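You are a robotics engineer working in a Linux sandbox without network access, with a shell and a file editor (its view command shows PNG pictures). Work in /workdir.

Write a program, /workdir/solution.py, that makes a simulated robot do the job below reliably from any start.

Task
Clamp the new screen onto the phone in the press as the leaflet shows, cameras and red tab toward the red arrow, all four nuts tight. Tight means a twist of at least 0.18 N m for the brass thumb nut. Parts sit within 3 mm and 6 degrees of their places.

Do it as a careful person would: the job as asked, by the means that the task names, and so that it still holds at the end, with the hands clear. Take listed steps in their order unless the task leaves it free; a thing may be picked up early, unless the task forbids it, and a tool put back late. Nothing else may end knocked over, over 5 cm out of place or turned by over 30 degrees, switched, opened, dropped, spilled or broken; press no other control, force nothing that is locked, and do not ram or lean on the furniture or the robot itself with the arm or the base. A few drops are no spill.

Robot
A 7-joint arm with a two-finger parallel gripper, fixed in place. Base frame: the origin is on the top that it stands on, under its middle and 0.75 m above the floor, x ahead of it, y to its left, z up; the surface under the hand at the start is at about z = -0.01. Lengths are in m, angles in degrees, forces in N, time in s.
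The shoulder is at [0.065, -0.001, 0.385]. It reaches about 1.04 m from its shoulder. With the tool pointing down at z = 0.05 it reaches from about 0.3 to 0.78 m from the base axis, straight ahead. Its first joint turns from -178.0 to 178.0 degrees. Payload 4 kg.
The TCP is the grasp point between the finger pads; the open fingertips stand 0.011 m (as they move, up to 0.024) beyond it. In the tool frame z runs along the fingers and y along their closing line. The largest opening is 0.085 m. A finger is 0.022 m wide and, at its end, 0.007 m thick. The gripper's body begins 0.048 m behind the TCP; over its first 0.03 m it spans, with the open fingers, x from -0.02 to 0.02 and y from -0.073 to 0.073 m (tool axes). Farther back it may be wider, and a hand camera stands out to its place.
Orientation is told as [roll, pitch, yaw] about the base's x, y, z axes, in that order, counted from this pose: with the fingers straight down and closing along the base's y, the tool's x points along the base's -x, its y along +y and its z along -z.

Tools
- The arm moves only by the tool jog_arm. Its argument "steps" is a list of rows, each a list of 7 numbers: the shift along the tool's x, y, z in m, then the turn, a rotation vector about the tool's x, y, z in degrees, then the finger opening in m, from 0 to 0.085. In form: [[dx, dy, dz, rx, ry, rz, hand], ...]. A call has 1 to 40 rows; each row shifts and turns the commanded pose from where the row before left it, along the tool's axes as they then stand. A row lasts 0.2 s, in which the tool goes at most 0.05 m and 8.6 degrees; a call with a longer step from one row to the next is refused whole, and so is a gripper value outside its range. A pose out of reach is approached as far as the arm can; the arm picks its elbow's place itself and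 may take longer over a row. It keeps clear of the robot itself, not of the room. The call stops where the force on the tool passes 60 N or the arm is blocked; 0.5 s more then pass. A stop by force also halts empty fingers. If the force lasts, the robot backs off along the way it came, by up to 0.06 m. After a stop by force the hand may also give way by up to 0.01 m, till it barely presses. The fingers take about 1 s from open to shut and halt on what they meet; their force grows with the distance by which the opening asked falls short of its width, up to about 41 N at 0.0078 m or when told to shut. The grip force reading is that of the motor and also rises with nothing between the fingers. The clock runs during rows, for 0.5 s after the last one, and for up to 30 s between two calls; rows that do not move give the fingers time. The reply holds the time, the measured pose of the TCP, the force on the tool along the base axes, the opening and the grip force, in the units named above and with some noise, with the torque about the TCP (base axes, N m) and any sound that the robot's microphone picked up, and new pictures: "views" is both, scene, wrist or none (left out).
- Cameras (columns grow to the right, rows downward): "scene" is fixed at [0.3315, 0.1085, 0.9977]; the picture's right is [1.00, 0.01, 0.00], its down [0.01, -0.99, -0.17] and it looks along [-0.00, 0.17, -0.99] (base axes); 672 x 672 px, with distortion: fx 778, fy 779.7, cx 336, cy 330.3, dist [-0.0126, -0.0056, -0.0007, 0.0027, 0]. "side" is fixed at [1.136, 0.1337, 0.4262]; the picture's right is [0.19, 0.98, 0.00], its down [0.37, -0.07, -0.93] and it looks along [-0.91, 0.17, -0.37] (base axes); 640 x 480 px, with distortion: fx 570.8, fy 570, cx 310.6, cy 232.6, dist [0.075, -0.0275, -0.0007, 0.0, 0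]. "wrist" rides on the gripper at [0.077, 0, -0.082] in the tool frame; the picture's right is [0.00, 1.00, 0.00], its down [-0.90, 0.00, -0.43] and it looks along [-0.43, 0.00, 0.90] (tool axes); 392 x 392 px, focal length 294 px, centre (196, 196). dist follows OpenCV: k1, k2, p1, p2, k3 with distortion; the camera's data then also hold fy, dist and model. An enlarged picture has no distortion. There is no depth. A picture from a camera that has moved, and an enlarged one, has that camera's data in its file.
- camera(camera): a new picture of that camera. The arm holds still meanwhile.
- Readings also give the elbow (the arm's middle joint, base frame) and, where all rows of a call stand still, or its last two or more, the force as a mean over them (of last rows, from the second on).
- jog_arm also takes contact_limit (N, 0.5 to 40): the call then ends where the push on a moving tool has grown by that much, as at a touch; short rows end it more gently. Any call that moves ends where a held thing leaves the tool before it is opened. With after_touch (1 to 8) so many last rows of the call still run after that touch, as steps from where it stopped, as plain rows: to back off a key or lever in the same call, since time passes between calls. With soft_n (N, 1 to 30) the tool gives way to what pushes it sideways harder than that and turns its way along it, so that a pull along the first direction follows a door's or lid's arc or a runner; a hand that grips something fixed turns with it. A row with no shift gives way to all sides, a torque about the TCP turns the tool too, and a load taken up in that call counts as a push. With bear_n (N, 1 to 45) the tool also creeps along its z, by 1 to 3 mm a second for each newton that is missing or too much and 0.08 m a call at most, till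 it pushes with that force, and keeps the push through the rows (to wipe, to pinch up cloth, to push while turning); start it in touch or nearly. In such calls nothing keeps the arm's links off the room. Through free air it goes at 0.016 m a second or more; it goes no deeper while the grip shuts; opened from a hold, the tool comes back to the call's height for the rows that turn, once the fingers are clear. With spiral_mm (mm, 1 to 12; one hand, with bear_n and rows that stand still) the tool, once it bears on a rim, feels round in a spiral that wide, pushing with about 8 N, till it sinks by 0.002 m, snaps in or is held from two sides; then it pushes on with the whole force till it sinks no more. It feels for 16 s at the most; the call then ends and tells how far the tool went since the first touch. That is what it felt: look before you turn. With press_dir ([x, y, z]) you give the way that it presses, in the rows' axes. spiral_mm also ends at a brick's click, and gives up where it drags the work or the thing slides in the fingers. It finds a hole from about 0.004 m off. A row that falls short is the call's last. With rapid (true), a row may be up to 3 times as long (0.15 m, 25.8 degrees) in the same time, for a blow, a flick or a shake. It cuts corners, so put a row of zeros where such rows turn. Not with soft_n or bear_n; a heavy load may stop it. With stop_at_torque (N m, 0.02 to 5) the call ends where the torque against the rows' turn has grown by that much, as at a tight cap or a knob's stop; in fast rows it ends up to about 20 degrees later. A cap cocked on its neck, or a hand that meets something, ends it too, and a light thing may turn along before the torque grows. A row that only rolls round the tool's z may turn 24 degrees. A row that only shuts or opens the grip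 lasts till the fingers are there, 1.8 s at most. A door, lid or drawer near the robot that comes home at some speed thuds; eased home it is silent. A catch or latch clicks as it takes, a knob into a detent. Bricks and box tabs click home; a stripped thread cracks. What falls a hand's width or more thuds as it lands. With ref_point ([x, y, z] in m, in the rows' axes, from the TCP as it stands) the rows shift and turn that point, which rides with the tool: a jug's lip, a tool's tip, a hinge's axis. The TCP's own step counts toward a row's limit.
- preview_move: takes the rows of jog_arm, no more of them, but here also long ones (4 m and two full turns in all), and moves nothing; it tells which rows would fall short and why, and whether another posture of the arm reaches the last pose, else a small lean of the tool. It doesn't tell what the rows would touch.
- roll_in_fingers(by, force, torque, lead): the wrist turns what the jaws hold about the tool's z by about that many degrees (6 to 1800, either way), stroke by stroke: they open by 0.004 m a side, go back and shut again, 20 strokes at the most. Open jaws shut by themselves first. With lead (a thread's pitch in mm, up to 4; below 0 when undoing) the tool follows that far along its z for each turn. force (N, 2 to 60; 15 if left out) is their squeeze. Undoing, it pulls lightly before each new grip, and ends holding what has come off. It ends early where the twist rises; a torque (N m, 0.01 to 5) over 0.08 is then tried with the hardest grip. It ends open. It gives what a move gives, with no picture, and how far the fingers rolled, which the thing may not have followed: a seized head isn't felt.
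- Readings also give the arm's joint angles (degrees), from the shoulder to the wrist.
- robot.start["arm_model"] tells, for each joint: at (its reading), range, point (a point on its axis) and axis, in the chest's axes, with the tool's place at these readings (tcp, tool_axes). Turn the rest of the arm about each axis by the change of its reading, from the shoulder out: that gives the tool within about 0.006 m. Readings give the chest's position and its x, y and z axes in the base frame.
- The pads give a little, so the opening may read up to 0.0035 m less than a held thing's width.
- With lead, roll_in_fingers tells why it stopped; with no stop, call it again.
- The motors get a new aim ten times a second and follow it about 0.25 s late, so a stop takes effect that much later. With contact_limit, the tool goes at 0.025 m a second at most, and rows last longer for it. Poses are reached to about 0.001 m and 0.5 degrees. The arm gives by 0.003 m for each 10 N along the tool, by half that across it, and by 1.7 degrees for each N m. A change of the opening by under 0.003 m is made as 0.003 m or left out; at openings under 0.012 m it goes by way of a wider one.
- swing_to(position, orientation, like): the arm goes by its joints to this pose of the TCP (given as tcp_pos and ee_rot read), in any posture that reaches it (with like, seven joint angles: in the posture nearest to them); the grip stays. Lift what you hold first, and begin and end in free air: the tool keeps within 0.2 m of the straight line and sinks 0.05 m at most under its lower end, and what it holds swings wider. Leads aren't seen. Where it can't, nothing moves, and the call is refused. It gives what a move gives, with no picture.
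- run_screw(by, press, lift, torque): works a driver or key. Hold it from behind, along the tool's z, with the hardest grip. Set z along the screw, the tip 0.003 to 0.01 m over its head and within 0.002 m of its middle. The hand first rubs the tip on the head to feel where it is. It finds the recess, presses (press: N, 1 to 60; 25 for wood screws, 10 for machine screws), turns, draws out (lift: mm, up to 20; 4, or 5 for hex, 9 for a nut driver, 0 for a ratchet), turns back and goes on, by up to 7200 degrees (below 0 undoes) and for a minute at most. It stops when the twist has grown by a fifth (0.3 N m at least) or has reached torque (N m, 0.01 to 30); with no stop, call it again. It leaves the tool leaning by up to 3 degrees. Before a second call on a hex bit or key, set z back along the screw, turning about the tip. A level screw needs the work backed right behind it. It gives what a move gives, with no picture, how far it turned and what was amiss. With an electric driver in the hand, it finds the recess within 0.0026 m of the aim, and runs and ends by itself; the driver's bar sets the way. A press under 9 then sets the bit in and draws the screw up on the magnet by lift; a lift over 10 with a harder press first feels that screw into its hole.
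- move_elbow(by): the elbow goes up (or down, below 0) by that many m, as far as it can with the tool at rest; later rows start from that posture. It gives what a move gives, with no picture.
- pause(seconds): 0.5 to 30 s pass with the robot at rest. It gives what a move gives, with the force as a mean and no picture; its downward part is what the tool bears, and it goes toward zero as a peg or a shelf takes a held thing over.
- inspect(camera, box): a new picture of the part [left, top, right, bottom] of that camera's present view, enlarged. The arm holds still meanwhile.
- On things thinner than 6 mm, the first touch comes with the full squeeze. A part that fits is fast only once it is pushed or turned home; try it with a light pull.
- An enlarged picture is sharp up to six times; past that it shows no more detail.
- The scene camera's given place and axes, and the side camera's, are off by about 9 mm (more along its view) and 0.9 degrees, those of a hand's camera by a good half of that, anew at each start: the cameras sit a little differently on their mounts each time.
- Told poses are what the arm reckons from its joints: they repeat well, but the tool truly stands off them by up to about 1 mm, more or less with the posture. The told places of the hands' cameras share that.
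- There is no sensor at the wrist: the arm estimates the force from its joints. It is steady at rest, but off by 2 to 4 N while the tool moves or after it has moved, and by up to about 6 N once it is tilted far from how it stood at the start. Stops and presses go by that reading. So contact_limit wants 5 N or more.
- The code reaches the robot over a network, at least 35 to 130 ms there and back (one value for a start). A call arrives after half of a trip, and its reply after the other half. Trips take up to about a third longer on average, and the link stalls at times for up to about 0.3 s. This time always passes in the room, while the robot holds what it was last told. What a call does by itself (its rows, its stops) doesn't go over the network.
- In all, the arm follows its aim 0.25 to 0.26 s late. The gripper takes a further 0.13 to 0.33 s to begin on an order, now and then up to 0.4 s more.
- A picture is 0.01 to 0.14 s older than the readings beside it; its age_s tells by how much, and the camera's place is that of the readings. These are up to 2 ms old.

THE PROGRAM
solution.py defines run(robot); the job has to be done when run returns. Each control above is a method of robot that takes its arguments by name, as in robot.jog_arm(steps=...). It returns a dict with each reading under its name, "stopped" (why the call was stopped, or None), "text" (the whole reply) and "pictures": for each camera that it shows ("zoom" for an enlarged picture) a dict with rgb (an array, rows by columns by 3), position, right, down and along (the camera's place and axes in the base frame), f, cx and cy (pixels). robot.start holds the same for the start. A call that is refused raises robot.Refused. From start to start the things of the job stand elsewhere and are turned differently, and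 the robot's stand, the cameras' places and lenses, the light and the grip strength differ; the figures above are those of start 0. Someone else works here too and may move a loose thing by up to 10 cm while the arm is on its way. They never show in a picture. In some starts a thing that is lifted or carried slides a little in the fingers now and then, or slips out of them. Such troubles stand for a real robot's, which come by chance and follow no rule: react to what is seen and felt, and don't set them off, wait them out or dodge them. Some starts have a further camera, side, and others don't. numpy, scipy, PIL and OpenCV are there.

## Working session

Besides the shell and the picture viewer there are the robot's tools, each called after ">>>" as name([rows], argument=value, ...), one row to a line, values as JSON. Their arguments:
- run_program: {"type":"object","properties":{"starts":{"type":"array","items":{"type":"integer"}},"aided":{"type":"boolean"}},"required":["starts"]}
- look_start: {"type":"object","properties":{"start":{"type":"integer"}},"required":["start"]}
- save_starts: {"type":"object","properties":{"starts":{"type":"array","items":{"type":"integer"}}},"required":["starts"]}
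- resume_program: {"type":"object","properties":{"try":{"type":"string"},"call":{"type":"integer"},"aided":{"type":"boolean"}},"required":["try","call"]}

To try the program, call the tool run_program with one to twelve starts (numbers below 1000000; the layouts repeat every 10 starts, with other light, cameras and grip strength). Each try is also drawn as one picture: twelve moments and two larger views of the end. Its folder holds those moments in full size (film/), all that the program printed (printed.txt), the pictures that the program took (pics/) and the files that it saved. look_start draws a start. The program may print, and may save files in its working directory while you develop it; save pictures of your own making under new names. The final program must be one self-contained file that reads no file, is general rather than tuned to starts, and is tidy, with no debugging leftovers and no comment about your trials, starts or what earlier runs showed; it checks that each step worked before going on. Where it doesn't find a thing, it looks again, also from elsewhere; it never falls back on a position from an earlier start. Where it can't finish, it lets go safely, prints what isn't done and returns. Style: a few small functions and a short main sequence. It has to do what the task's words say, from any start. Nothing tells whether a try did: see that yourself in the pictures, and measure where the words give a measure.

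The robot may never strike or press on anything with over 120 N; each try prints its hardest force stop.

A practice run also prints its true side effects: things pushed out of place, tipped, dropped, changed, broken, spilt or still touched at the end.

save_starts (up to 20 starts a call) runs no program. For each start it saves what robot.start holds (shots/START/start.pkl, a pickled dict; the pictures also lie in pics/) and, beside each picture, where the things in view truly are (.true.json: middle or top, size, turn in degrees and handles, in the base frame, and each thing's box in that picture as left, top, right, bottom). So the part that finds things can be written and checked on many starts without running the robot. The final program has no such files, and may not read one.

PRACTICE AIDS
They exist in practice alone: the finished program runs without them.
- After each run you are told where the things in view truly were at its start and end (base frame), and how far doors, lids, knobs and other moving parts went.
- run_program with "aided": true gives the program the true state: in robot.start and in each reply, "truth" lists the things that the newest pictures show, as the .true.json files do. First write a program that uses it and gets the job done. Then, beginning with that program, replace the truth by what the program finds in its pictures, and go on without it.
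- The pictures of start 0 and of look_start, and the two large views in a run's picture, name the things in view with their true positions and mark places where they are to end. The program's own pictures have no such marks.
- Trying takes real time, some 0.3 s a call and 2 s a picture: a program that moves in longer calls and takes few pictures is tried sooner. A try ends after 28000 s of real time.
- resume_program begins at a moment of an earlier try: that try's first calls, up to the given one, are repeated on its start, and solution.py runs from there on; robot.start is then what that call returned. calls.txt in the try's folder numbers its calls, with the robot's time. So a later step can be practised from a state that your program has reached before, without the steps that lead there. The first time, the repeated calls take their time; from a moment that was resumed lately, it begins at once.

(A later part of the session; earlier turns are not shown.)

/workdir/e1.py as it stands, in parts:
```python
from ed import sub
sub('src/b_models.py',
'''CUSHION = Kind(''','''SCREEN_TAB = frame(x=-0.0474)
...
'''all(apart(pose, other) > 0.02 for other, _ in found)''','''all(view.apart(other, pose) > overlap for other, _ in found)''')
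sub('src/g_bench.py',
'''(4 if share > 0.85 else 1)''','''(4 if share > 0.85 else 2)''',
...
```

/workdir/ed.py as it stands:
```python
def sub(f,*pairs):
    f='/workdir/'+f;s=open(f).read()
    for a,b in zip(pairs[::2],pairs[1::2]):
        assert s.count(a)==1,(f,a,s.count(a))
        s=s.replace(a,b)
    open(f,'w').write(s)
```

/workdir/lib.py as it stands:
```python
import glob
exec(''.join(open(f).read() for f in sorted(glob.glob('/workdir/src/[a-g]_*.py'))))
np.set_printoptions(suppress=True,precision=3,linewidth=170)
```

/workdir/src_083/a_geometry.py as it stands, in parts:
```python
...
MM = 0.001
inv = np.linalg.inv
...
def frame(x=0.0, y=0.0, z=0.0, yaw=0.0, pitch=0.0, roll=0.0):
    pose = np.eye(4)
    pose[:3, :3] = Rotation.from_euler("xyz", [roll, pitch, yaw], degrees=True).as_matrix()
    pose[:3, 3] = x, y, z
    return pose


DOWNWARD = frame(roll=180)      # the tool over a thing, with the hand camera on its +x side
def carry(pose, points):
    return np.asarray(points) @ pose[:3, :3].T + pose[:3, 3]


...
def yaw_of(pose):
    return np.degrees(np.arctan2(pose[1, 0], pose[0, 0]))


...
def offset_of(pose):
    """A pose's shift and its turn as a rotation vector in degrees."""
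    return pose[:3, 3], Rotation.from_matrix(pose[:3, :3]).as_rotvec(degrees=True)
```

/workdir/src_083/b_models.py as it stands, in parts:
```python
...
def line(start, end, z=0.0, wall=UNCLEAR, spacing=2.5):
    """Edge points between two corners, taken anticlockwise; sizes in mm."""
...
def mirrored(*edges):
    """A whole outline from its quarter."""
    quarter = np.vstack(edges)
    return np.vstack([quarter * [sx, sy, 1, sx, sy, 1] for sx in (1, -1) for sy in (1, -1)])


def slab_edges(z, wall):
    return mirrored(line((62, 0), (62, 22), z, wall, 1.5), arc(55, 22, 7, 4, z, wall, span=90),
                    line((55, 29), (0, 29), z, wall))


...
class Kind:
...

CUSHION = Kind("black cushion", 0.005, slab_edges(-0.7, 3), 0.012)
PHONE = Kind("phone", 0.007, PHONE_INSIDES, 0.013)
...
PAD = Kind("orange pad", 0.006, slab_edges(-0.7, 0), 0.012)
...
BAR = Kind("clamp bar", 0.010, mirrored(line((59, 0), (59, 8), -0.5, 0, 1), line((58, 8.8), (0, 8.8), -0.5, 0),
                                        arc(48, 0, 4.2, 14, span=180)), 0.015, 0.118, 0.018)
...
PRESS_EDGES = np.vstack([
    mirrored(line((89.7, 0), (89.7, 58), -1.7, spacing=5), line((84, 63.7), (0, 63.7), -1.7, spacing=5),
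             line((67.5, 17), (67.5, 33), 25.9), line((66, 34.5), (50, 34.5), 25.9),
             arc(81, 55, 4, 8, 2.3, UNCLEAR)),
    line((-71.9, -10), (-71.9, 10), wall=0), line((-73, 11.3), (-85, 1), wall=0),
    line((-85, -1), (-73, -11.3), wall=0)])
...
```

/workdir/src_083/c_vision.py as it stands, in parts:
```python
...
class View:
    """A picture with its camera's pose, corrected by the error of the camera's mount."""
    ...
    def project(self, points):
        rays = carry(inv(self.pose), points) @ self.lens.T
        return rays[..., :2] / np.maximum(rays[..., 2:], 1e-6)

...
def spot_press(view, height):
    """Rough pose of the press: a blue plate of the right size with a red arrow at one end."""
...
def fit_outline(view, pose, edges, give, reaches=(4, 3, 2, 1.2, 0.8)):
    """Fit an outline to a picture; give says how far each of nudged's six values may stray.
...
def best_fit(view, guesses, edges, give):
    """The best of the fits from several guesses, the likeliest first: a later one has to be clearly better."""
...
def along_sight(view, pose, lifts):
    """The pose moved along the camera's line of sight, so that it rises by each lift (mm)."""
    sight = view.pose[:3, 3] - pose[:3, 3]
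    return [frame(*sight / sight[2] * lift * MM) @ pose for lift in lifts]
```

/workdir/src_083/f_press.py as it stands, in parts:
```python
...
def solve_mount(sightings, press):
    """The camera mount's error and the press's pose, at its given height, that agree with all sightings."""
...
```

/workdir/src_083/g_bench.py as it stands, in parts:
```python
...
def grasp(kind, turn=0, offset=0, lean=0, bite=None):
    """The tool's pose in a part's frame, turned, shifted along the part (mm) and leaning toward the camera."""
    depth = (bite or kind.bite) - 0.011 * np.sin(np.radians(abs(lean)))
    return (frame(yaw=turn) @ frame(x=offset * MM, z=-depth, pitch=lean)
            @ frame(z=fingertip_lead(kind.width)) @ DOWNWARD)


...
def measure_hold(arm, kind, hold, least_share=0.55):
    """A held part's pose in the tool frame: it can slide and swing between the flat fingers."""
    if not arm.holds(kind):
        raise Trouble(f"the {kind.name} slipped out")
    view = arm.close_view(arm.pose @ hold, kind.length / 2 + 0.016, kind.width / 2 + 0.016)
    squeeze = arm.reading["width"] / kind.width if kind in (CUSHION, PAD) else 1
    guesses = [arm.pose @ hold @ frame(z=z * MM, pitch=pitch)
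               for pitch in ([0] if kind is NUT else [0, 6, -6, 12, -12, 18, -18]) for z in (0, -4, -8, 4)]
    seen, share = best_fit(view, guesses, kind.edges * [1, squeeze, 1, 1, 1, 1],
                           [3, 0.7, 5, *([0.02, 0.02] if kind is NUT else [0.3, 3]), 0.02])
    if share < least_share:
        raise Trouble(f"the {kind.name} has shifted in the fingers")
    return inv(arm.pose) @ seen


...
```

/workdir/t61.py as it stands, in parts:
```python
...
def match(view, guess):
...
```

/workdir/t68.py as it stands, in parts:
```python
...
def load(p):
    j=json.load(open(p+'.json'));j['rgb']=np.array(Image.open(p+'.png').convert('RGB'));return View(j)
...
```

View /workdir/v/a.png

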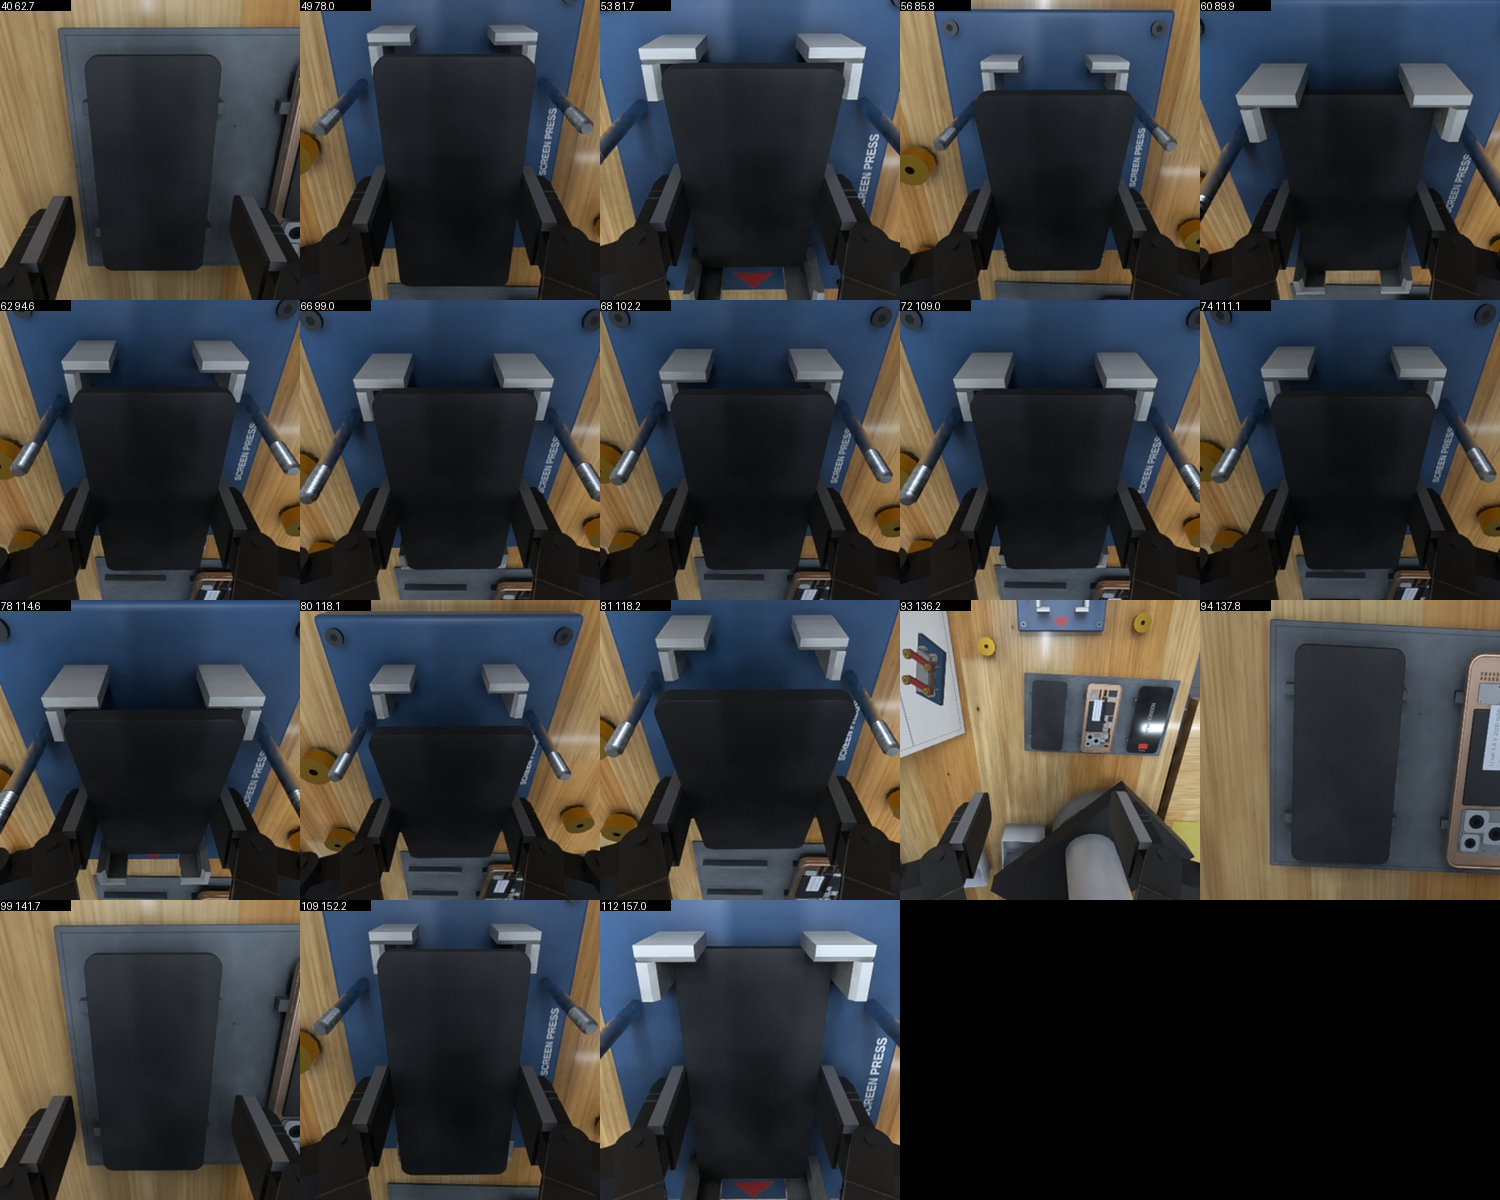

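```bash
cd /workdir && cat > t72.py <<'EOF'
from lib import *
import json, sys
from PIL import Image
d='runs/084_start208/pics/'
def pic(n):
    f=glob.glob(d+f'{n:03d}_*.png')[0]; j=json.load(open(f[:-3]+'json')); j['rgb']=np.array(Image.open(f).convert('RGB')); return j
press=frame(0.421,-0.2793,0.016,-45)
S=[]
for n in (5,8,10,13,15,23,26,28):
    v=View(pic(n)); sp=spot_press(v,press[2,3])
    g=[press]+([] if sp is None else along_sight(v,sp,range(0,25,5)))
    p,s=best_fit(v,g,PRESS_EDGES,[5,5,10,3,1,1]); S.append((v.told,inv(v.pose)@p)); print(n,s)
mount,press=solve_mount(S,press); print(offset_of(mount),press[:3,3],yaw_of(press))
cam=np.eye(4); cam[:3]=np.column_stack([[0,1,0],[-0.9026,0,-0.4305],[-0.4305,0,0.9026],[0.077,0,-0.082]])
tiles=[]
for n in (49,53,56,60,62,109,112):
    v=View(pic(n),mount); tool=v.told@inv(cam)
    hold=inv(grasp(CUSHION))
    res=[]
    for pitch in [0,6,-6,12,-12,18,-18]:
        for z in (0,-4,-8,4):
            p,s=fit_outline(v,tool@hold@frame(z=z*MM,pitch=pitch),CUSHION.edges*[1,0.985,1,1,1,1],[3,0.7,5,0.3,3,0.02])
            a,b=offset_of(inv(tool@hold)@p); res.append((s,pitch,z,a*1e3,b,p))
    print(n,'tool in press',*[x*k for x,k in zip(offset_of(inv(press)@tool@DOWNWARD),(1e3,1))])
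    print('   first',res[0][:5])
    res.sort(key=lambda r:-r[0])
    for r in res[:3]: print('   ',r[:5],'in press',*[x*k for x,k in zip(offset_of(inv(press)@r[5]),(1e3,1))])
    im=np.uint8(v.rgb.clip(0,255)); im=cv2.resize(np.uint8(255*(im/255.)**0.5),None,fx=1.3,fy=1.3)
    for q in v.project(carry(res[0][5],CUSHION.edges[:,:3])): cv2.circle(im,tuple(np.int32(q*1.3+0.65)),1,(255,0,0),-1)
    tiles.append(cv2.resize(im,(510,510)))
Image.fromarray(np.vstack([np.hstack(tiles[:3]),np.hstack(tiles[3:6])])).save('v/a.png')
EOF
python3 t72.py
```

```text
5 0.925531914893617
8 0.9806451612903225
10 0.9790209790209791
13 0.9741935483870968
15 0.9887640449438202
23 0.9354838709677419
26 0.9354838709677419
28 0.9202127659574468
(array([ 0.   , -0.003, -0.007]), array([0.134, 0.261, 0.229])) [ 0.42  -0.279  0.016] -45.19652548940104
49 tool in press [ 0.101 -0.014 52.903] [-0.034 -0.144 -0.194]
   first (np.float64(0.8536585365853658), 0, 0, array([ 0.464, -0.505,  2.057]), array([-0.002, -0.376, -0.111]))
    (np.float64(0.8719512195121951), -12, 4, array([-0.574, -0.506,  1.869]), array([ 0.023, -0.802, -0.12 ])) in press [-0.46  -0.522 47.293] [-0.012 -0.946 -0.314]
    (np.float64(0.8719512195121951), -18, 0, array([-0.575, -0.509,  1.868]), array([ 0.036, -0.804, -0.118])) in press [-0.461 -0.524 47.291] [ 0.001 -0.949 -0.312]
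    (np.float64(0.8719512195121951), -18, -4, array([-0.577, -0.508,  1.863]), array([ 0.037, -0.802, -0.121])) in press [-0.463 -0.523 47.287] [ 0.002 -0.947 -0.314]
53 tool in press [ 1.366  0.237 23.151] [-0.055 -0.336 -0.189]
   first (np.float64(0.4634146341463415), 0, 0, array([-1.295, -0.412,  7.342]), array([-0.   , -4.603, -0.029]))
    (np.float64(0.7926829268292683), -12, 0, array([-0.038, -0.509,  3.046]), array([  0.011, -11.106,  -0.082])) in press [ 1.352 -0.275 18.719] [ -0.063 -11.442  -0.265]
    (np.float64(0.7926829268292683), -12, -4, array([-0.039, -0.509,  3.044]), array([  0.011, -11.106,  -0.081])) in press [ 1.351 -0.276 18.716] [ -0.063 -11.442  -0.265]
    (np.float64(0.7926829268292683), -12, 4, array([-0.036, -0.509,  3.049]), array([  0.011, -11.107,  -0.082])) in press [ 1.354 -0.275 18.722] [ -0.063 -11.443  -0.265]
56 tool in press [ 1.47   0.31  55.923] [-0.065  0.237  0.324]
   first (np.float64(0.3719512195121951), 0, 0, array([ 4.954, -0.462,  7.26 ]), array([-0.014, -5.613, -0.236]))
    (np.float64(0.8841463414634146), -12, 4, array([-0.017, -0.43 ,  2.984]), array([  0.021, -11.176,  -0.17 ])) in press [ 1.436 -0.125 51.429] [ -0.012 -10.939   0.16 ]
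    (np.float64(0.8780487804878049), -6, 0, array([-0.019, -0.428,  2.981]), array([  0.003, -11.172,  -0.17 ])) in press [ 1.435 -0.123 51.425] [ -0.03  -10.935   0.159]
    (np.float64(0.8780487804878049), -18, 0, array([-0.016, -0.432,  2.986]), array([  0.039, -11.177,  -0.169])) in press [ 1.437 -0.127 51.43 ] [  0.006 -10.94    0.16 ]
60 tool in press [ 1.536  0.2   20.557] [-0.245 10.784  0.248]
   first (np.float64(0.3048780487804878), 0, 0, array([0.854, 0.723, 4.285]), array([-0.011, -4.354, -0.256]))
    (np.float64(0.6890243902439024), -12, 4, array([-1.963, -0.603,  2.299]), array([ -0.008, -11.765,   0.065])) in press [-1.359 -0.434 15.839] [-0.22  -0.981  0.337]
    (np.float64(0.6890243902439024), -18, 0, array([-1.962, -0.602,  2.301]), array([ -0.016, -11.768,   0.067])) in press [-1.357 -0.434 15.84 ] [-0.227 -0.983  0.34 ]
    (np.float64(0.6829268292682927), -12, 0, array([-1.965, -0.604,  2.295]), array([ -0.008, -11.763,   0.065])) in press [-1.362 -0.436 15.835] [-0.22  -0.979  0.337]
62 tool in press [ 1.333  0.609 45.443] [-0.292 10.775  0.267]
   first (np.float64(0.39634146341463417), 0, 0, array([ 3.738, -0.516,  6.166]), array([-0.002, -5.998, -0.013]))
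    (np.float64(0.8414634146341463), -12, 4, array([-1.94 , -0.499,  2.356]), array([  0.01 , -11.705,  -0.073])) in press [-1.528  0.073 40.776] [-0.26  -0.93   0.222]
    (np.float64(0.8414634146341463), -18, 0, array([-1.941, -0.505,  2.354]), array([  0.016, -11.708,  -0.068])) in press [-1.53   0.067 40.774] [-0.253 -0.933  0.226]
    (np.float64(0.8414634146341463), -18, 4, array([-1.937, -0.499,  2.361]), array([  0.018, -11.709,  -0.077])) in press [-1.524  0.073 40.78 ] [-0.252 -0.934  0.217]
109 tool in press [-0.346  0.75  52.202] [-0.053  0.07   0.057]
   first (np.float64(0.6463414634146342), 0, 0, array([ 0.923, -0.391, -2.258]), array([ 0.003,  2.321, -0.219]))
    (np.float64(0.8902439024390244), 0, -4, array([ 0.957, -0.469, -4.045]), array([ 0.001, -0.484, -0.104])) in press [ 0.598  0.271 40.678] [-0.052 -0.414 -0.046]
    (np.float64(0.8902439024390244), 0, -8, array([ 0.957, -0.469, -4.046]), array([ 0.001, -0.483, -0.104])) in press [ 0.598  0.271 40.677] [-0.052 -0.414 -0.046]
    (np.float64(0.8902439024390244), 6, 0, array([ 0.956, -0.467, -4.048]), array([-0.01 , -0.479, -0.103])) in press [ 0.598  0.273 40.676] [-0.063 -0.41  -0.046]
112 tool in press [-0.487  0.544 18.765] [-0.044 -0.328  0.111]
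   first (np.float64(0.6707317073170732), 0, 0, array([ 0.899, -0.566, -3.391]), array([0.   , 0.438, 0.004]))
    (np.float64(0.725609756097561), 0, -4, array([ 0.951, -0.525, -3.929]), array([-0.001, -0.584, -0.074])) in press [0.53  0.013 7.364] [-0.044 -0.912  0.037]
    (np.float64(0.725609756097561), -6, -8, array([ 0.953, -0.528, -3.921]), array([ 0.007, -0.593, -0.073])) in press [0.532 0.01  7.372] [-0.036 -0.92   0.038]
    (np.float64(0.7195121951219512), 0, -8, array([ 0.949, -0.524, -3.934]), array([-0.001, -0.582, -0.075])) in press [0.529 0.013 7.359] [-0.044 -0.91   0.036]
```

View /workdir/v/a.png

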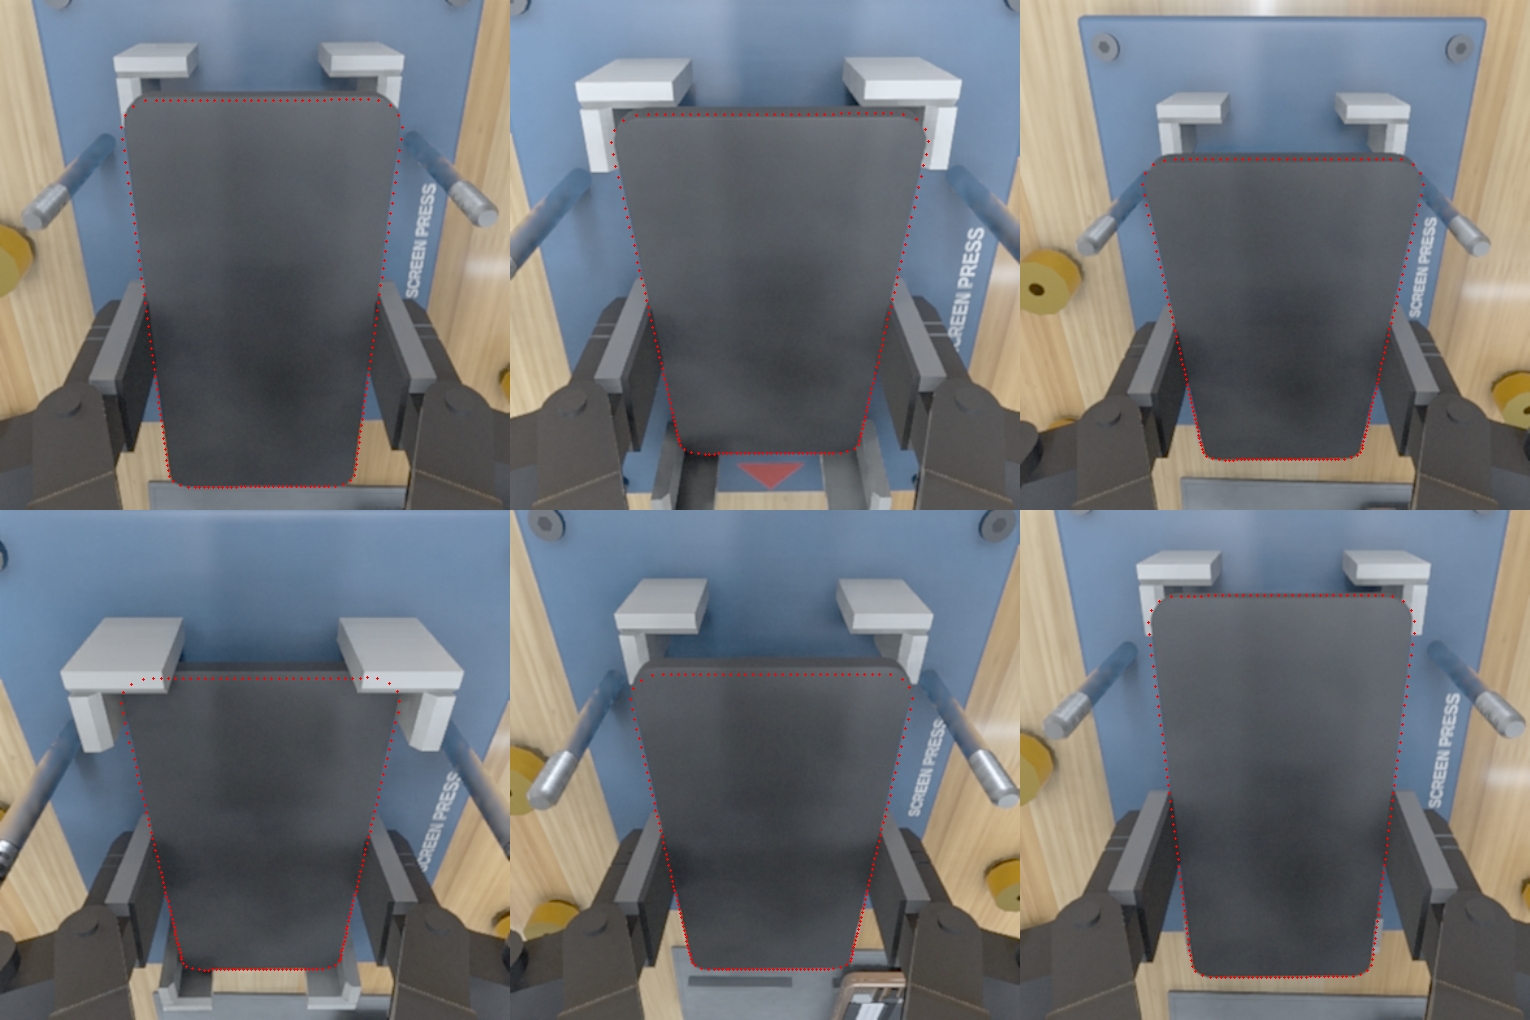

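```bash
cd /workdir && cat > ins.py <<'EOF'
import sys, glob, re, collections
tot=collections.Counter(); many=collections.Counter()
for run in sys.argv[1:]:
    for d in sorted(glob.glob(f'runs/{run}_start*')):
        cur=None
        for l in open(d+'/log.txt'):
            if 'PICKED' in l: cur=[l.split('PICKED')[1].split('(')[0].strip(), l.split('hold')[1].strip(), [], l.split()[0]]
            elif 'HOLD' in l and cur: cur[2].append(l.split('HOLD')[1].split(' at')[0].strip())
            elif cur and ('INSERTED' in l or '!! insert' in l):
                tot[cur[0]]+=1
                if len(cur[2])>2 or '!!' in l:
                    many[cur[0]]+=1; print(d[5:], cur[3], cur[0], len(cur[2]), 'FAIL' if '!!' in l else '', re.sub(r' +',' ',' | '.join([cur[1]]+cur[2][:3])))
                cur=None
print(tot, many)
EOF
python3 ins.py 048 056 063 078 082 083; grep -n -E 'PICKED|HOLD|grip' runs/083_start118/log.txt | head -8
```

```text
048_start64 236.0 clamp bar 4  [-0. -0. 9.4] [ 0. -0. 180.] | [-0.8 0.5 10.7] [ 0.9 0. -179.7] | [0. 0.1 9.9] [ 1.4 0. -179.8] | [0.5 0.8 9.4] [ 1.1 0. -179.8]
048_start69 55.7 black cushion 4  [ 0.1 -0. 7.5] [0. 0. 0.] | [0.3 0.9 8. ] [-0. -0.3 -0.1] | [0.3 0.7 7.7] [-0. -0.1 -0.1] | [0.2 0.5 7.8] [-0. -0.2 -0. ]
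048_start69 90.8 phone 4  [-0. -0. 6.5] [0. 0. 0.] | [-0.2 1. 6.9] [ 0. -0.1 0. ] | [0.3 0.7 6.8] [ 0. 1. -0.] | [0.3 0.8 6.8] [0. 1.1 0. ]
056_start70 57.5 black cushion 4  [-0.1 -0. 7.5] [ 0. -0. 180.] | [-0.1 -0. 8.4] [ 0.2 -0. -179.8] | [ 0.1 -0. 8.4] [ 0.2 -0. -179.7] | [ 0.1 -0. 8.3] [ 0.3 -0. -179.9]
056_start70 91.7 phone 4  [ 0.4 -0. 6.5] [0. 0. 0.] | [0.1 0. 6.7] [ 0. -0. -0.] | [ 0.2 -0.3 6.9] [0. 1.5 0. ] | [ 0.4 0. 10.1] [ 0. -0.5 -0. ]
056_start74 229.0 clamp bar 4  [-0.5 -0. 9.4] [ 0. -0. 180.] | [-1.3 0.4 9.2] [ 1.6 0. -180. ] | [-1.4 0.4 9. ] [ 2.2 -0. -179.8] | [-1.3 0.2 9.6] [ 2.1 0. -179.8]
056_start76 89.0 phone 4  [-0.3 -0. 6.5] [0. 0. 0.] | [-0.7 0.2 7.2] [ 0. -0.1 0.1] | [-0.2 -0.2 7.4] [-0. -0.1 0.1] | [-0.1 -0.1 7.5] [-0. -0.1 0.1]
056_start77 234.0 clamp bar 8  [-0.7 -0. 9.4] [ 0. -0. 180.] | [-0.9 0.4 10.6] [ 1.8 0. -179.9] | [-0.8 0.2 10.5] [ -1.8 0. 180. ] | [-0.6 0.5 10.3] [ 2.1 -0. -180. ]
056_start77 288.2 clamp bar 4  [ 0.1 -0. 9.4] [ 0. -0. 180.] | [-0.1 0.4 9.6] [ 1.2 0. -180. ] | [0.2 0.5 9.3] [ 1.2 0. -180. ] | [0.4 0.3 9.1] [ 1.2 -0. -179.9]
056_start78 54.5 black cushion 4  [ 0. -0. 7.5] [ 0. -0. 180.] | [-0.1 0.8 8. ] [ -0.2 0. 179.9] | [-0.1 0.8 8.5] [ 0.6 0. 180. ] | [0.1 1.1 7.5] [ 0.5 0. 180. ]
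056_start79 231.1 clamp bar 8  [-0.3 -0. 9.4] [ 0. -0. 180.] | [-1.3 -0.1 9.6] [ -0.3 0. 180. ] | [-1. 0.3 9.8] [ 5.1 0. -179.8] | [-0.4 -0.7 4.3] [ 14.1 -0.3 -178.2]
056_start80 68.2 black cushion 4  [-0.1 -0. 7.5] [ 0. -0. 180.] | [-0.6 0.2 8.4] [ 0.4 0. 179.9] | [0.1 0.4 8.2] [ 1.7 0. 179.9] | [0. 0.5 8.1] [ 1.4 0. 180. ]
056_start80 241.4 clamp bar 4  [-0.1 -0. 9.4] [0. 0. 0.] | [-0.7 -0. 10. ] [ 0. -0.2 -0. ] | [-0.5 0.1 10.2] [-0. -0.7 -0. ] | [0.4 0.3 9. ] [-0. 0.1 0. ]
063_start1010 61.3 black cushion 4  [ 0.2 -0. 7.5] [0. 0. 0.] | [-1.2 0.1 8.1] [-0. 0.6 -0.1] | [ 0.3 -0.5 7.7] [-0. 0.2 0. ] | [ 0.4 -0.2 7.6] [-0. 0.2 -0. ]
063_start86 216.6 clamp bar 6  [-0. -0. 9.4] [0. 0. 0.] | [ 1. -0.2 8.6] [-0. 0.2 0.1] | [ 1. -0.2 9.1] [ 0. -0.2 0.1] | [1.3 0. 8.5] [0. 0.4 0.2]
063_start87 281.2 clamp bar 4  [-0.3 -0. 9.4] [ 0. -0. 180.] | [-0.6 0.2 11. ] [ 1.4 0. -179.9] | [-0.5 0.1 10.7] [ 1.6 0. -179.9] | [ 0.5 0. 10.3] [ 0.8 0. -179.9]
063_start90 254.6 clamp bar 6  [ 0.2 -0. 9.4] [0. 0. 0.] | [-0.3 0.1 10.4] [-0. -1. 0.] | [ 0.1 0.1 10.6] [-0. -1.4 0.2] | [ 1.1 -0.2 9. ] [-0. -0.6 0.1]
063_start95 85.4 phone 4  [-0.2 -0. 6.5] [0. 0. 0.] | [-0.3 0.5 6.4] [-0. -0.2 -0. ] | [-1. 0.4 5.7] [ 0. 8.4 -0. ] | [-1. 0.2 5.5] [-0. 8.3 -0.1]
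063_start95 209.5 clamp bar 6  [ 0.1 -0. 9.4] [0. 0. 0.] | [-0.6 -0.2 10.9] [-0. -0.4 0.1] | [-0.6 -0.2 10.8] [-0. -0.8 0. ] | [-0.2 -0.6 10.5] [-0. -0.7 -0. ]
063_start95 256.8 clamp bar 6  [-0.1 -0. 9.4] [0. 0. 0.] | [-0.2 -0.3 10.9] [ 0. -0.6 0.2] | [-0.7 -0.3 11. ] [ 0. -0.9 0.2] | [-0.4 -0.5 10.6] [ 0. -0.6 0.1]
078_start101 252.1 clamp bar 6  [-0.3 -0. 9.4] [0. 0. 0.] | [-1.2 0.5 10.8] [ 0. -0.9 0.1] | [-1.3 0.3 10.7] [ 0. -1.6 0.1] | [-1.4 0.3 9.9] [ 0. -1.7 0.2]
078_start102 198.3 clamp bar 4  [-0.2 -0. 9.4] [0. 0. 0.] | [-0.5 0.3 10.4] [ 0. -0.4 -0. ] | [-0.8 0.4 10.8] [-0. -0.9 0. ] | [-1. 0.6 10.8] [-0. -0.8 0. ]
078_start103 57.3 black cushion 6  [-0.2 -0. 7.5] [0. 0. 0.] | [-1.2 0.8 14.5] [0. 0.1 0.1] | [-1.2 0.3 14.2] [0. 0.3 0.1] | [-1.3 0.6 14.7] [0. 0.2 0.1]
078_start105 204.9 clamp bar 4  [-0.2 -0. 9.4] [0. 0. 0.] | [0.7 0.2 9.3] [ 0. 0.1 -0. ] | [-0.2 0.1 10.1] [ 0. -0.3 -0. ] | [0.3 0.3 9.8] [ 0. -0.3 -0. ]
078_start109 145.7 orange pad 4  [ 0.1 -0. 7.5] [ 0. -0. 180.] | [ 0.4 -0.5 7. ] [ -0.1 0. 179.9] | [ 0.7 -0.4 7.3] [ 0.4 0. 179.9] | [ 0.6 -0.6 7.1] [ 0.4 0. 179.9]
082_start111 54.1 black cushion 9 FAIL [-0.3 -0. 7.5] [0. 0. 0.] | [-1.4 -0. 7.9] [-0. 0.3 -0. ] | [-2.6 -0.2 7.4] [0. 9.9 0.1] | [-1. 0.1 7.2] [0. 9.3 0.1]
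082_start111 113.1 black cushion 4  [-0.5 -0. 7.5] [0. 0. 0.] | [-1.2 -0.5 7.9] [0. 0. 0.2] | [-1.5 -0.2 8. ] [0. 0.1 0.2] | [-0.7 -0.1 7.7] [ 0. -0.3 0.2]
082_start111 292.0 clamp bar 4  [-0.3 -0. 9.4] [0. 0. 0.] | [-0.8 0.2 9.1] [-0. -0.8 0.2] | [-0.6 0.3 9.3] [-0. -1.5 0.3] | [0. 0.6 8.4] [-0. -1. 0.3]
082_start111 491.3 thumb nut 4  [-0.1 -0. 10.1] [0. 0. 0.] | [-0.1 -0. 10.2] [0. 0. 0.] | [ 1. -0.4 8.4] [ 0. -0. -0.] | [ 0.9 -0.1 8.7] [ 0. -0. 0.]
082_start117 60.9 black cushion 4  [ 0.5 -0. 7.5] [ 0. -0. 180.] | [ 0.2 -0.5 7.7] [ 0.2 -0. 179.9] | [ 0.5 -0.4 7.6] [ 0.2 -0. 179.9] | [ 0.4 -0.5 7.8] [ 0.2 -0. 179.9]
082_start118 61.6 black cushion 4  [-0.9 -0. 7.5] [ 0. -0. 180.] | [-1. -0.1 8.2] [ 0.2 0. 180. ] | [ 0.3 -0.2 8.1] [ -0.3 0. 180. ] | [ 0. -0.1 7.9] [ -0.3 0. 180. ]
082_start125 58.0 black cushion 4  [-0.2 -0. 7.5] [0. 0. 0.] | [-0. 0.4 8. ] [-0. -0.2 -0.1] | [0.1 0.1 7.8] [-0. 0.6 -0.1] | [0.1 0.1 7.9] [ 0. 0.8 -0. ]
083_start118 62.2 black cushion 4  [-0. -0. 7.5] [ 0. -0. 180.] | [-0. -0. 7.8] [ 0.6 -0. -179.9] | [ 0.1 -0.1 7.9] [ 0.5 0. -179.9] | [ 0.2 -0. 7.9] [ 0.5 0. -179.9]
083_start128 58.2 black cushion 4  [-0.2 -0. 7.5] [ 0. -0. 180.] | [0.1 0.2 9.1] [ -0.6 0.2 -179.6] | [ 1.5 -0. 8.7] [ -0. 0.2 -179.7] | [ 1.2 -0.2 8.8] [ 0. 0.2 -179.7]
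083_start128 223.2 clamp bar 6  [-0.3 -0. 9.4] [0. 0. 0.] | [-0.2 0.5 10.5] [-0. -0.9 -0.2] | [-0.2 0.5 10.9] [-0. -1.1 -0.1] | [-0.3 0.4 11.1] [-0. -1.1 -0.2]
083_start130 229.0 clamp bar 6  [ 0.7 -0. 9.4] [0. 0. 0.] | [1.1 0.1 9.6] [ 0. -1. 0.] | [ 1.4 -0.2 9.7] [ 0. -1.2 -0. ] | [ 1.2 -0.3 10.1] [ 0. -1. -0.]
083_start133 635.5 thumb nut 4  [ 0.2 -0. 10.1] [0. 0. 0.] | [ 0.4 -0.3 10.1] [0. 0. 0.] | [ 0.8 -0.3 9.7] [0. 0. 0.] | [ 0.4 -0.1 10.3] [0. 0. 0.]
083_start134 203.9 clamp bar 4  [ 0.4 -0. 9.4] [ 0. -0. 180.] | [ 1.1 -0. 9.7] [ 0.5 0. -179.8] | [0.7 0.1 8.7] [ 8.5 0. -179.6] | [ 0.8 0.5 10.2] [ 7.8 0. -179.7]
083_start134 240.7 clamp bar 4  [-0.6 -0. 9.4] [ 0. -0. 180.] | [-0.2 0.1 8.3] [ 0.3 -0. 179.9] | [-0.8 0.2 8.8] [ -2.7 0. -179.9] | [-0. 0.2 8.1] [ 2.9 -0. 179.9]
Counter({'thumb nut': 272, 'clamp bar': 138, 'black cushion': 70, 'phone': 69, 'new screen': 69, 'orange pad': 69, 'pressure plate': 69}) Counter({'clamp bar': 19, 'black cushion': 13, 'phone': 4, 'thumb nut': 2, 'orange pad': 1})
38:  62.2    grip 0 0.0581 41.0
39:  62.2 PICKED black cushion (277.0,-106.3,14.9 y132.40 t0.10) hold [-0.  -0.   7.5] [  0.  -0. 180.]
44:  66.5   HOLD [-0.  -0.   7.8] [   0.6   -0.  -179.9] at (420.1,-279.3,60.5 y134.58 t0.41)
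48:  70.4   HOLD [ 0.1 -0.1  7.9] [   0.5    0.  -179.9] at (421.1,-278.9,43.7 y134.93 t0.32)
51:  72.3   HOLD [ 0.2 -0.   7.9] [   0.5    0.  -179.9] at (421.0,-278.5,54.8 y134.91 t0.28)
55:  77.4   HOLD [-0.6  0.1  8.1] [  -0.1   -0.  -179.9] at (419.4,-278.3,26.7 y134.95 t0.44)
57:  80.0    grip 0.0681 0.0683 0.0
73:  96.9    grip 0 0.0581 40.3
```

```bash
cd /workdir && cat > t73.py <<'EOF'
from lib import *
import pickle, sys
out=[]
for d in sorted(sum([glob.glob(f'runs/{r}_start*') for r in ('041','048','056','063','078','082','083')],[])):
    try: data=pickle.load(open(d+'/fits.pkl','rb'))
    except Exception as e: print(d,e); continue
    first=True
    for f in data:
        e=f['edges']
        if e.shape==CUSHION.edges.shape and abs(e[0,5]-0.003)<1e-6:
            f['d']=d[5:]; f['held']=list(f['give'])[:3]==[3,0.7,5]
            if f['held']: f['first']=first; first=False
            out.append(f)
pickle.dump(out,open('v/cush.pkl','wb')); print(len(out), sum(f['held'] for f in out))
EOF
python3 t73.py
cat > t74.py <<'EOF'
from lib import *
import pickle
from PIL import Image
from multiprocessing import Pool
D=[f for f in pickle.load(open('v/cush.pkl','rb')) if f['held'] and f['first']]
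def view(f):
    v=View.__new__(View); v.rgb=np.float32(f['rgb']); v.pose=f['pose']; v.told=f['told']; v.lens=f['lens']; return v
top=mirrored(line((62,0),(62,22),-0.3,0,1.5))
def variants(f):
    sq=f['edges'][:,1].max()/0.029
    k=[1,sq,1,1,1,1]
    return [f['edges'], np.vstack([CUSHION.edges,top])*k]
def one(f):
    v=view(f); res=[]
    g=[f['guess']@frame(z=z*MM,pitch=p) for p in [0,6,-6,12,-12,18,-18] for z in (0,-4,-8,4)]
    sign=np.sign(np.dot(f['guess'][:3,0], (f['tool'][:3,0])))
    for e in variants(f):
        for gs in (g[:1],g):
            p,s=best_fit(v,gs,e,f['give']); a,b=offset_of(inv(f['guess'])@p); res.append([a[0]*1e3*sign,a[2]*1e3,b[1]*sign,s])
    return res
if __name__=='__main__':
    R=np.array(Pool(6).map(one,D))
    np.set_printoptions(precision=2)
    for f,r in zip(D,R):
        if np.abs(r[:,0]-np.median(R[:,:,0],axis=0)).max()>0.6: print(f['d'].ljust(14),*r)
    print(len(D)); print(np.median(R,axis=0)); print(R.std(axis=0)); print(np.percentile(R[:,:,3],[0,5],axis=0))
EOF
nproc; time python3 t74.py
```

```text
547 201
2
041_start56    [ 0.44 -0.16 -0.28  0.78] [-0.76 -0.18 -0.33  0.85] [ 0.09 -0.15 -0.32  0.71] [ 0.1  -0.15 -0.34  0.74]
048_start68    [ 1.07 -0.59 -0.12  0.86] [ 1.07 -0.59 -0.12  0.86] [ 0.8  -0.69 -0.35  0.83] [ 0.8  -0.69 -0.35  0.83]
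056_start71    [ 0.67 -1.55  4.91  0.55] [ 0.3  -5.81 -0.37  0.85] [ 0.72 -1.85  5.15  0.62] [ 0.37 -5.88 -0.43  0.78]
056_start73    [ 0.68 -0.28 -0.07  0.87] [ 0.68 -0.28 -0.07  0.87] [ 0.68 -0.34 -0.2   0.81] [ 0.68 -0.34 -0.2   0.81]
063_start1010  [-0.4  -0.45 -0.15  0.76] [-1.43 -0.63 -0.55  0.8 ] [-0.41 -0.5  -0.28  0.71] [-0.45 -0.5  -0.33  0.75]
078_start103   [-1.04 -7.02 -0.14  0.91] [-1.04 -7.02 -0.14  0.91] [-0.37 -6.92  0.01  0.88] [-0.37 -6.92  0.01  0.88]
082_start111   [-0.18 -0.28  0.1   0.85] [-1.13 -0.46 -0.25  0.88] [-0.46 -0.37 -0.09  0.83] [-0.46 -0.37 -0.09  0.83]
082_start114   [-1.14  0.23  0.31  0.74] [-1.14  0.23  0.31  0.74] [-1.2   0.21  0.24  0.74] [-1.31  0.2   0.19  0.76]
082_start118   [ 0.77 -0.59  0.18  0.79] [-0.14 -0.73 -0.1   0.81] [ 0.74 -0.61  0.13  0.71] [ 0.74 -0.61  0.13  0.71]
082_start120   [ 0.11 -0.57  0.37  0.85] [-0.74 -0.71  0.04  0.89] [-0.11 -0.66  0.15  0.85] [-0.11 -0.66  0.15  0.85]
083_start127   [ 0.19 -0.38  0.13  0.8 ] [-0.69 -0.55 -0.23  0.88] [ 0.1  -0.43 -0.02  0.82] [ 0.1  -0.43 -0.02  0.82]
083_start128   [ 1.44 -1.39  0.07  0.8 ] [ 0.33 -1.59 -0.37  0.85] [ 2.09 -1.36  0.27  0.76] [ 1.43 -1.43 -0.02  0.79]
083_start133   [ 1.26 -0.63 -0.01  0.79] [ 1.26 -0.63 -0.01  0.79] [ 1.55 -0.67 -0.01  0.79] [ 1.55 -0.67 -0.01  0.79]
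79
[[ 0.05 -0.38  0.11  0.83]
 [ 0.01 -0.43  0.09  0.84]
 [ 0.07 -0.41  0.05  0.77]
 [-0.01 -0.44  0.02  0.79]]
[[0.39 1.01 0.75 0.07]
 [0.43 1.33 0.23 0.04]
 [0.44 1.03 0.79 0.06]
 [0.41 1.33 0.21 0.05]]
[[0.55 0.68 0.6  0.68]
 [0.65 0.76 0.65 0.73]]
real	1m39.598s
user	3m13.062s
sys	0m0.241s
```

```bash
cd /workdir && cat > t75.py <<'EOF'
from lib import *
import pickle, re
from PIL import Image
out=[]
for d in sorted(sum([glob.glob(f'runs/{r}_start*') for r in ('056','063','078','082','083')],[])):
    data={f['n']:f for f in pickle.load(open(d+'/fits.pkl','rb'))}
    cur=None; last=None
    for l in open(d+'/log.txt'):
        m=re.match(r'\s*[\d.]+\s+fit (\d+)',l)
        if m: last=int(m[1])
        if 'PICKED clamp bar' in l: cur=dict(d=d[5:],hover=data[last],fits=[],n=0)
        elif 'PICKED' in l: cur=None
        elif 'HOLD' in l and cur is not None: cur['fits'].append(data[last])
        elif cur and 'INSERTED' in l: out.append(cur); cur=None
pickle.dump(out,open('v/bars.pkl','wb'))
R=[]
for c in out:
    f=c['fits'][0]; sign=np.sign(np.dot(f['guess'][:3,0], (f['tool'][:3,0])))
    a,b=offset_of(inv(f['guess'])@f['fit']); R.append([a[0]*1e3*sign,a[1]*1e3*sign,a[2]*1e3,b[1]*sign,len(c['fits'])//2])
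R=np.array(R); print(len(R),R.mean(0),R.std(0))
for k in (1,2,3,4): print(k,(R[:,4]==k).sum(),R[R[:,4]==k].mean(0))
def view(f):
    v=View.__new__(View); v.rgb=np.float32(f['rgb']); v.pose=f['pose']; v.told=f['told']; v.lens=f['lens']; return v
tiles=[]
for c in [c for c in out if len(c['fits'])>=6][:6]:
    f=c['fits'][0]; v=view(f); k=2.2
    im=cv2.resize(np.uint8(255*(v.rgb/255.)**0.6),None,fx=k,fy=k,interpolation=cv2.INTER_CUBIC)
    for q in v.project(carry(f['fit'],BAR.edges[:,:3])): cv2.circle(im,tuple(np.int32(q*k+k/2-0.5+0.5)),1,(0,255,0),-1)
    w=im.shape[1]; tiles.append(cv2.resize(im[:,w//2-130:w//2+130],(260,862))); print(c['d'])
Image.fromarray(np.hstack(tiles)).save('v/a.png')
EOF
python3 t75.py
```

```text
119 [ 0.219 -0.185  0.069  0.099  1.244] [0.667 0.418 1.033 0.432 0.635]
1 101 [ 0.28  -0.194  0.176  0.018  1.   ]
2 9 [-0.06  -0.191 -0.232  0.447  2.   ]
3 7 [-0.08  -0.063 -0.856  0.659  3.   ]
4 2 [-0.592 -0.135 -0.742  0.665  4.   ]
056_start77
056_start79
063_start86
063_start90
063_start95
063_start95
```

View /workdir/v/a.png

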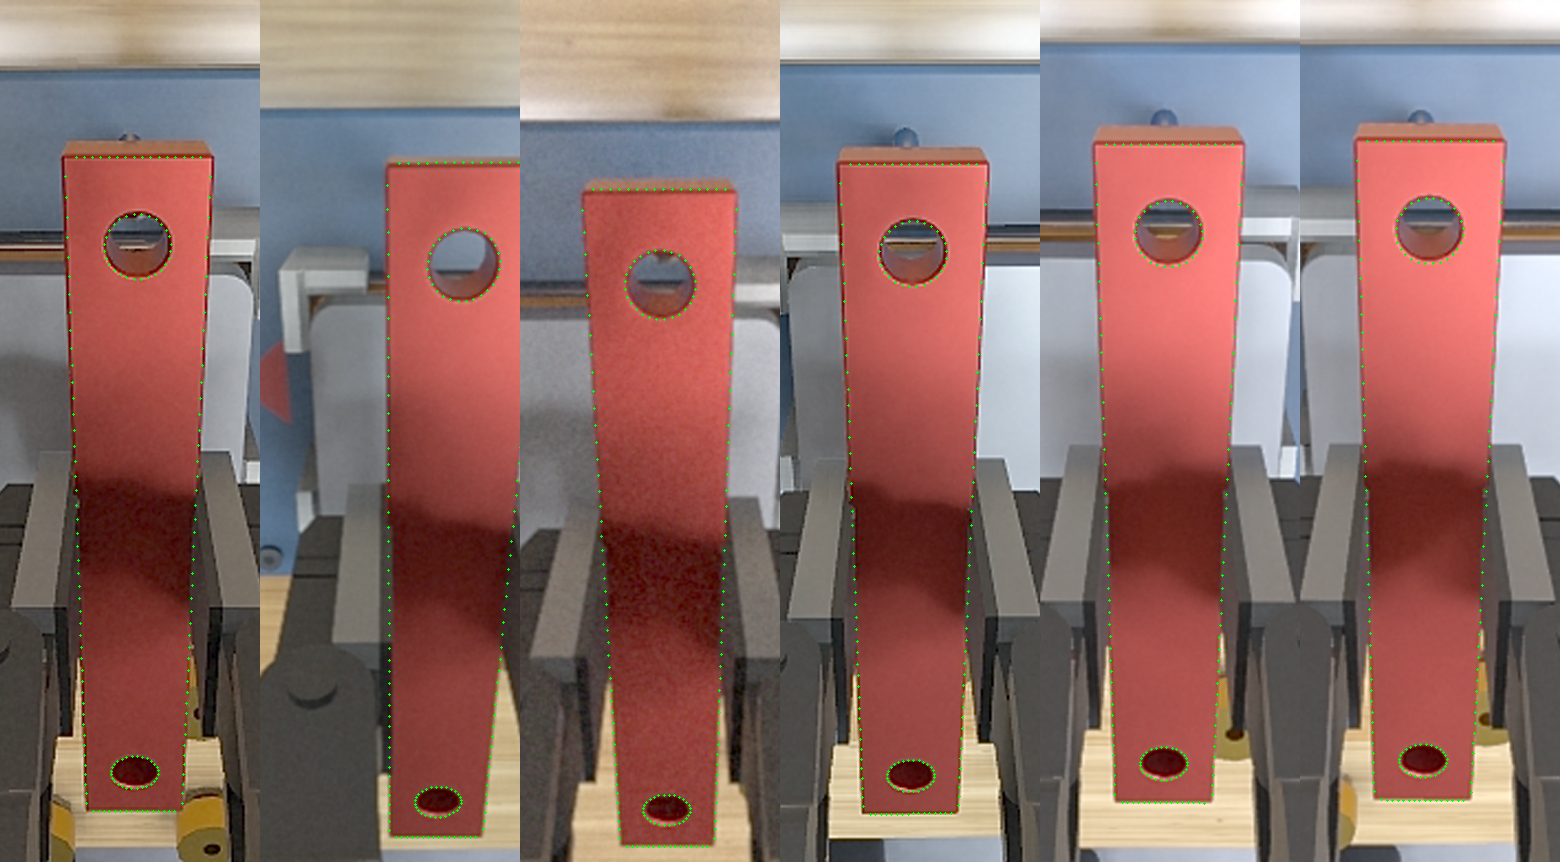

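```bash
cd /workdir && python3 - <<'EOF'
from ed import sub
sub('src/b_models.py', '''CUSHION = Kind("black cushion"''', '''# Close up, a held cushion's end wall shows its top edge beside its foot; with both, neither is taken for the other.
HELD_CUSHION_EDGES = np.vstack([slab_edges(-0.7, 3), mirrored(line((62, 0), (62, 22), -0.3, 0, 1.5))])

CUSHION = Kind("black cushion"''')
sub('src/g_bench.py', '''    squeeze = arm.reading["width"] / kind.width if kind in (CUSHION, PAD) else 1
''', '''    edges = HELD_CUSHION_EDGES if kind is CUSHION else kind.edges
    squeeze = arm.reading["width"] / kind.width if kind in (CUSHION, PAD) else 1
''')
sub('src/g_bench.py', 'best_fit(view, guesses, kind.edges * [1, squeeze', 'best_fit(view, guesses, edges * [1, squeeze')
EOF
diff -r src src_083; awk 'length>120' src/*.py; ./build.sh debug.py
```

```text
diff -r src/b_models.py src_083/b_models.py
61,63d60
< # Close up, a held cushion's end wall shows its top edge beside its foot; with both, neither is taken for the other.
< HELD_CUSHION_EDGES = np.vstack([slab_edges(-0.7, 3), mirrored(line((62, 0), (62, 22), -0.3, 0, 1.5))])
< 
diff -r src/g_bench.py src_083/g_bench.py
376d375
<     edges = HELD_CUSHION_EDGES if kind is CUSHION else kind.edges
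380c379
<     seen, share = best_fit(view, guesses, edges * [1, squeeze, 1, 1, 1, 1],
---
>     seen, share = best_fit(view, guesses, kind.edges * [1, squeeze, 1, 1, 1, 1],
1354 solution.py
```

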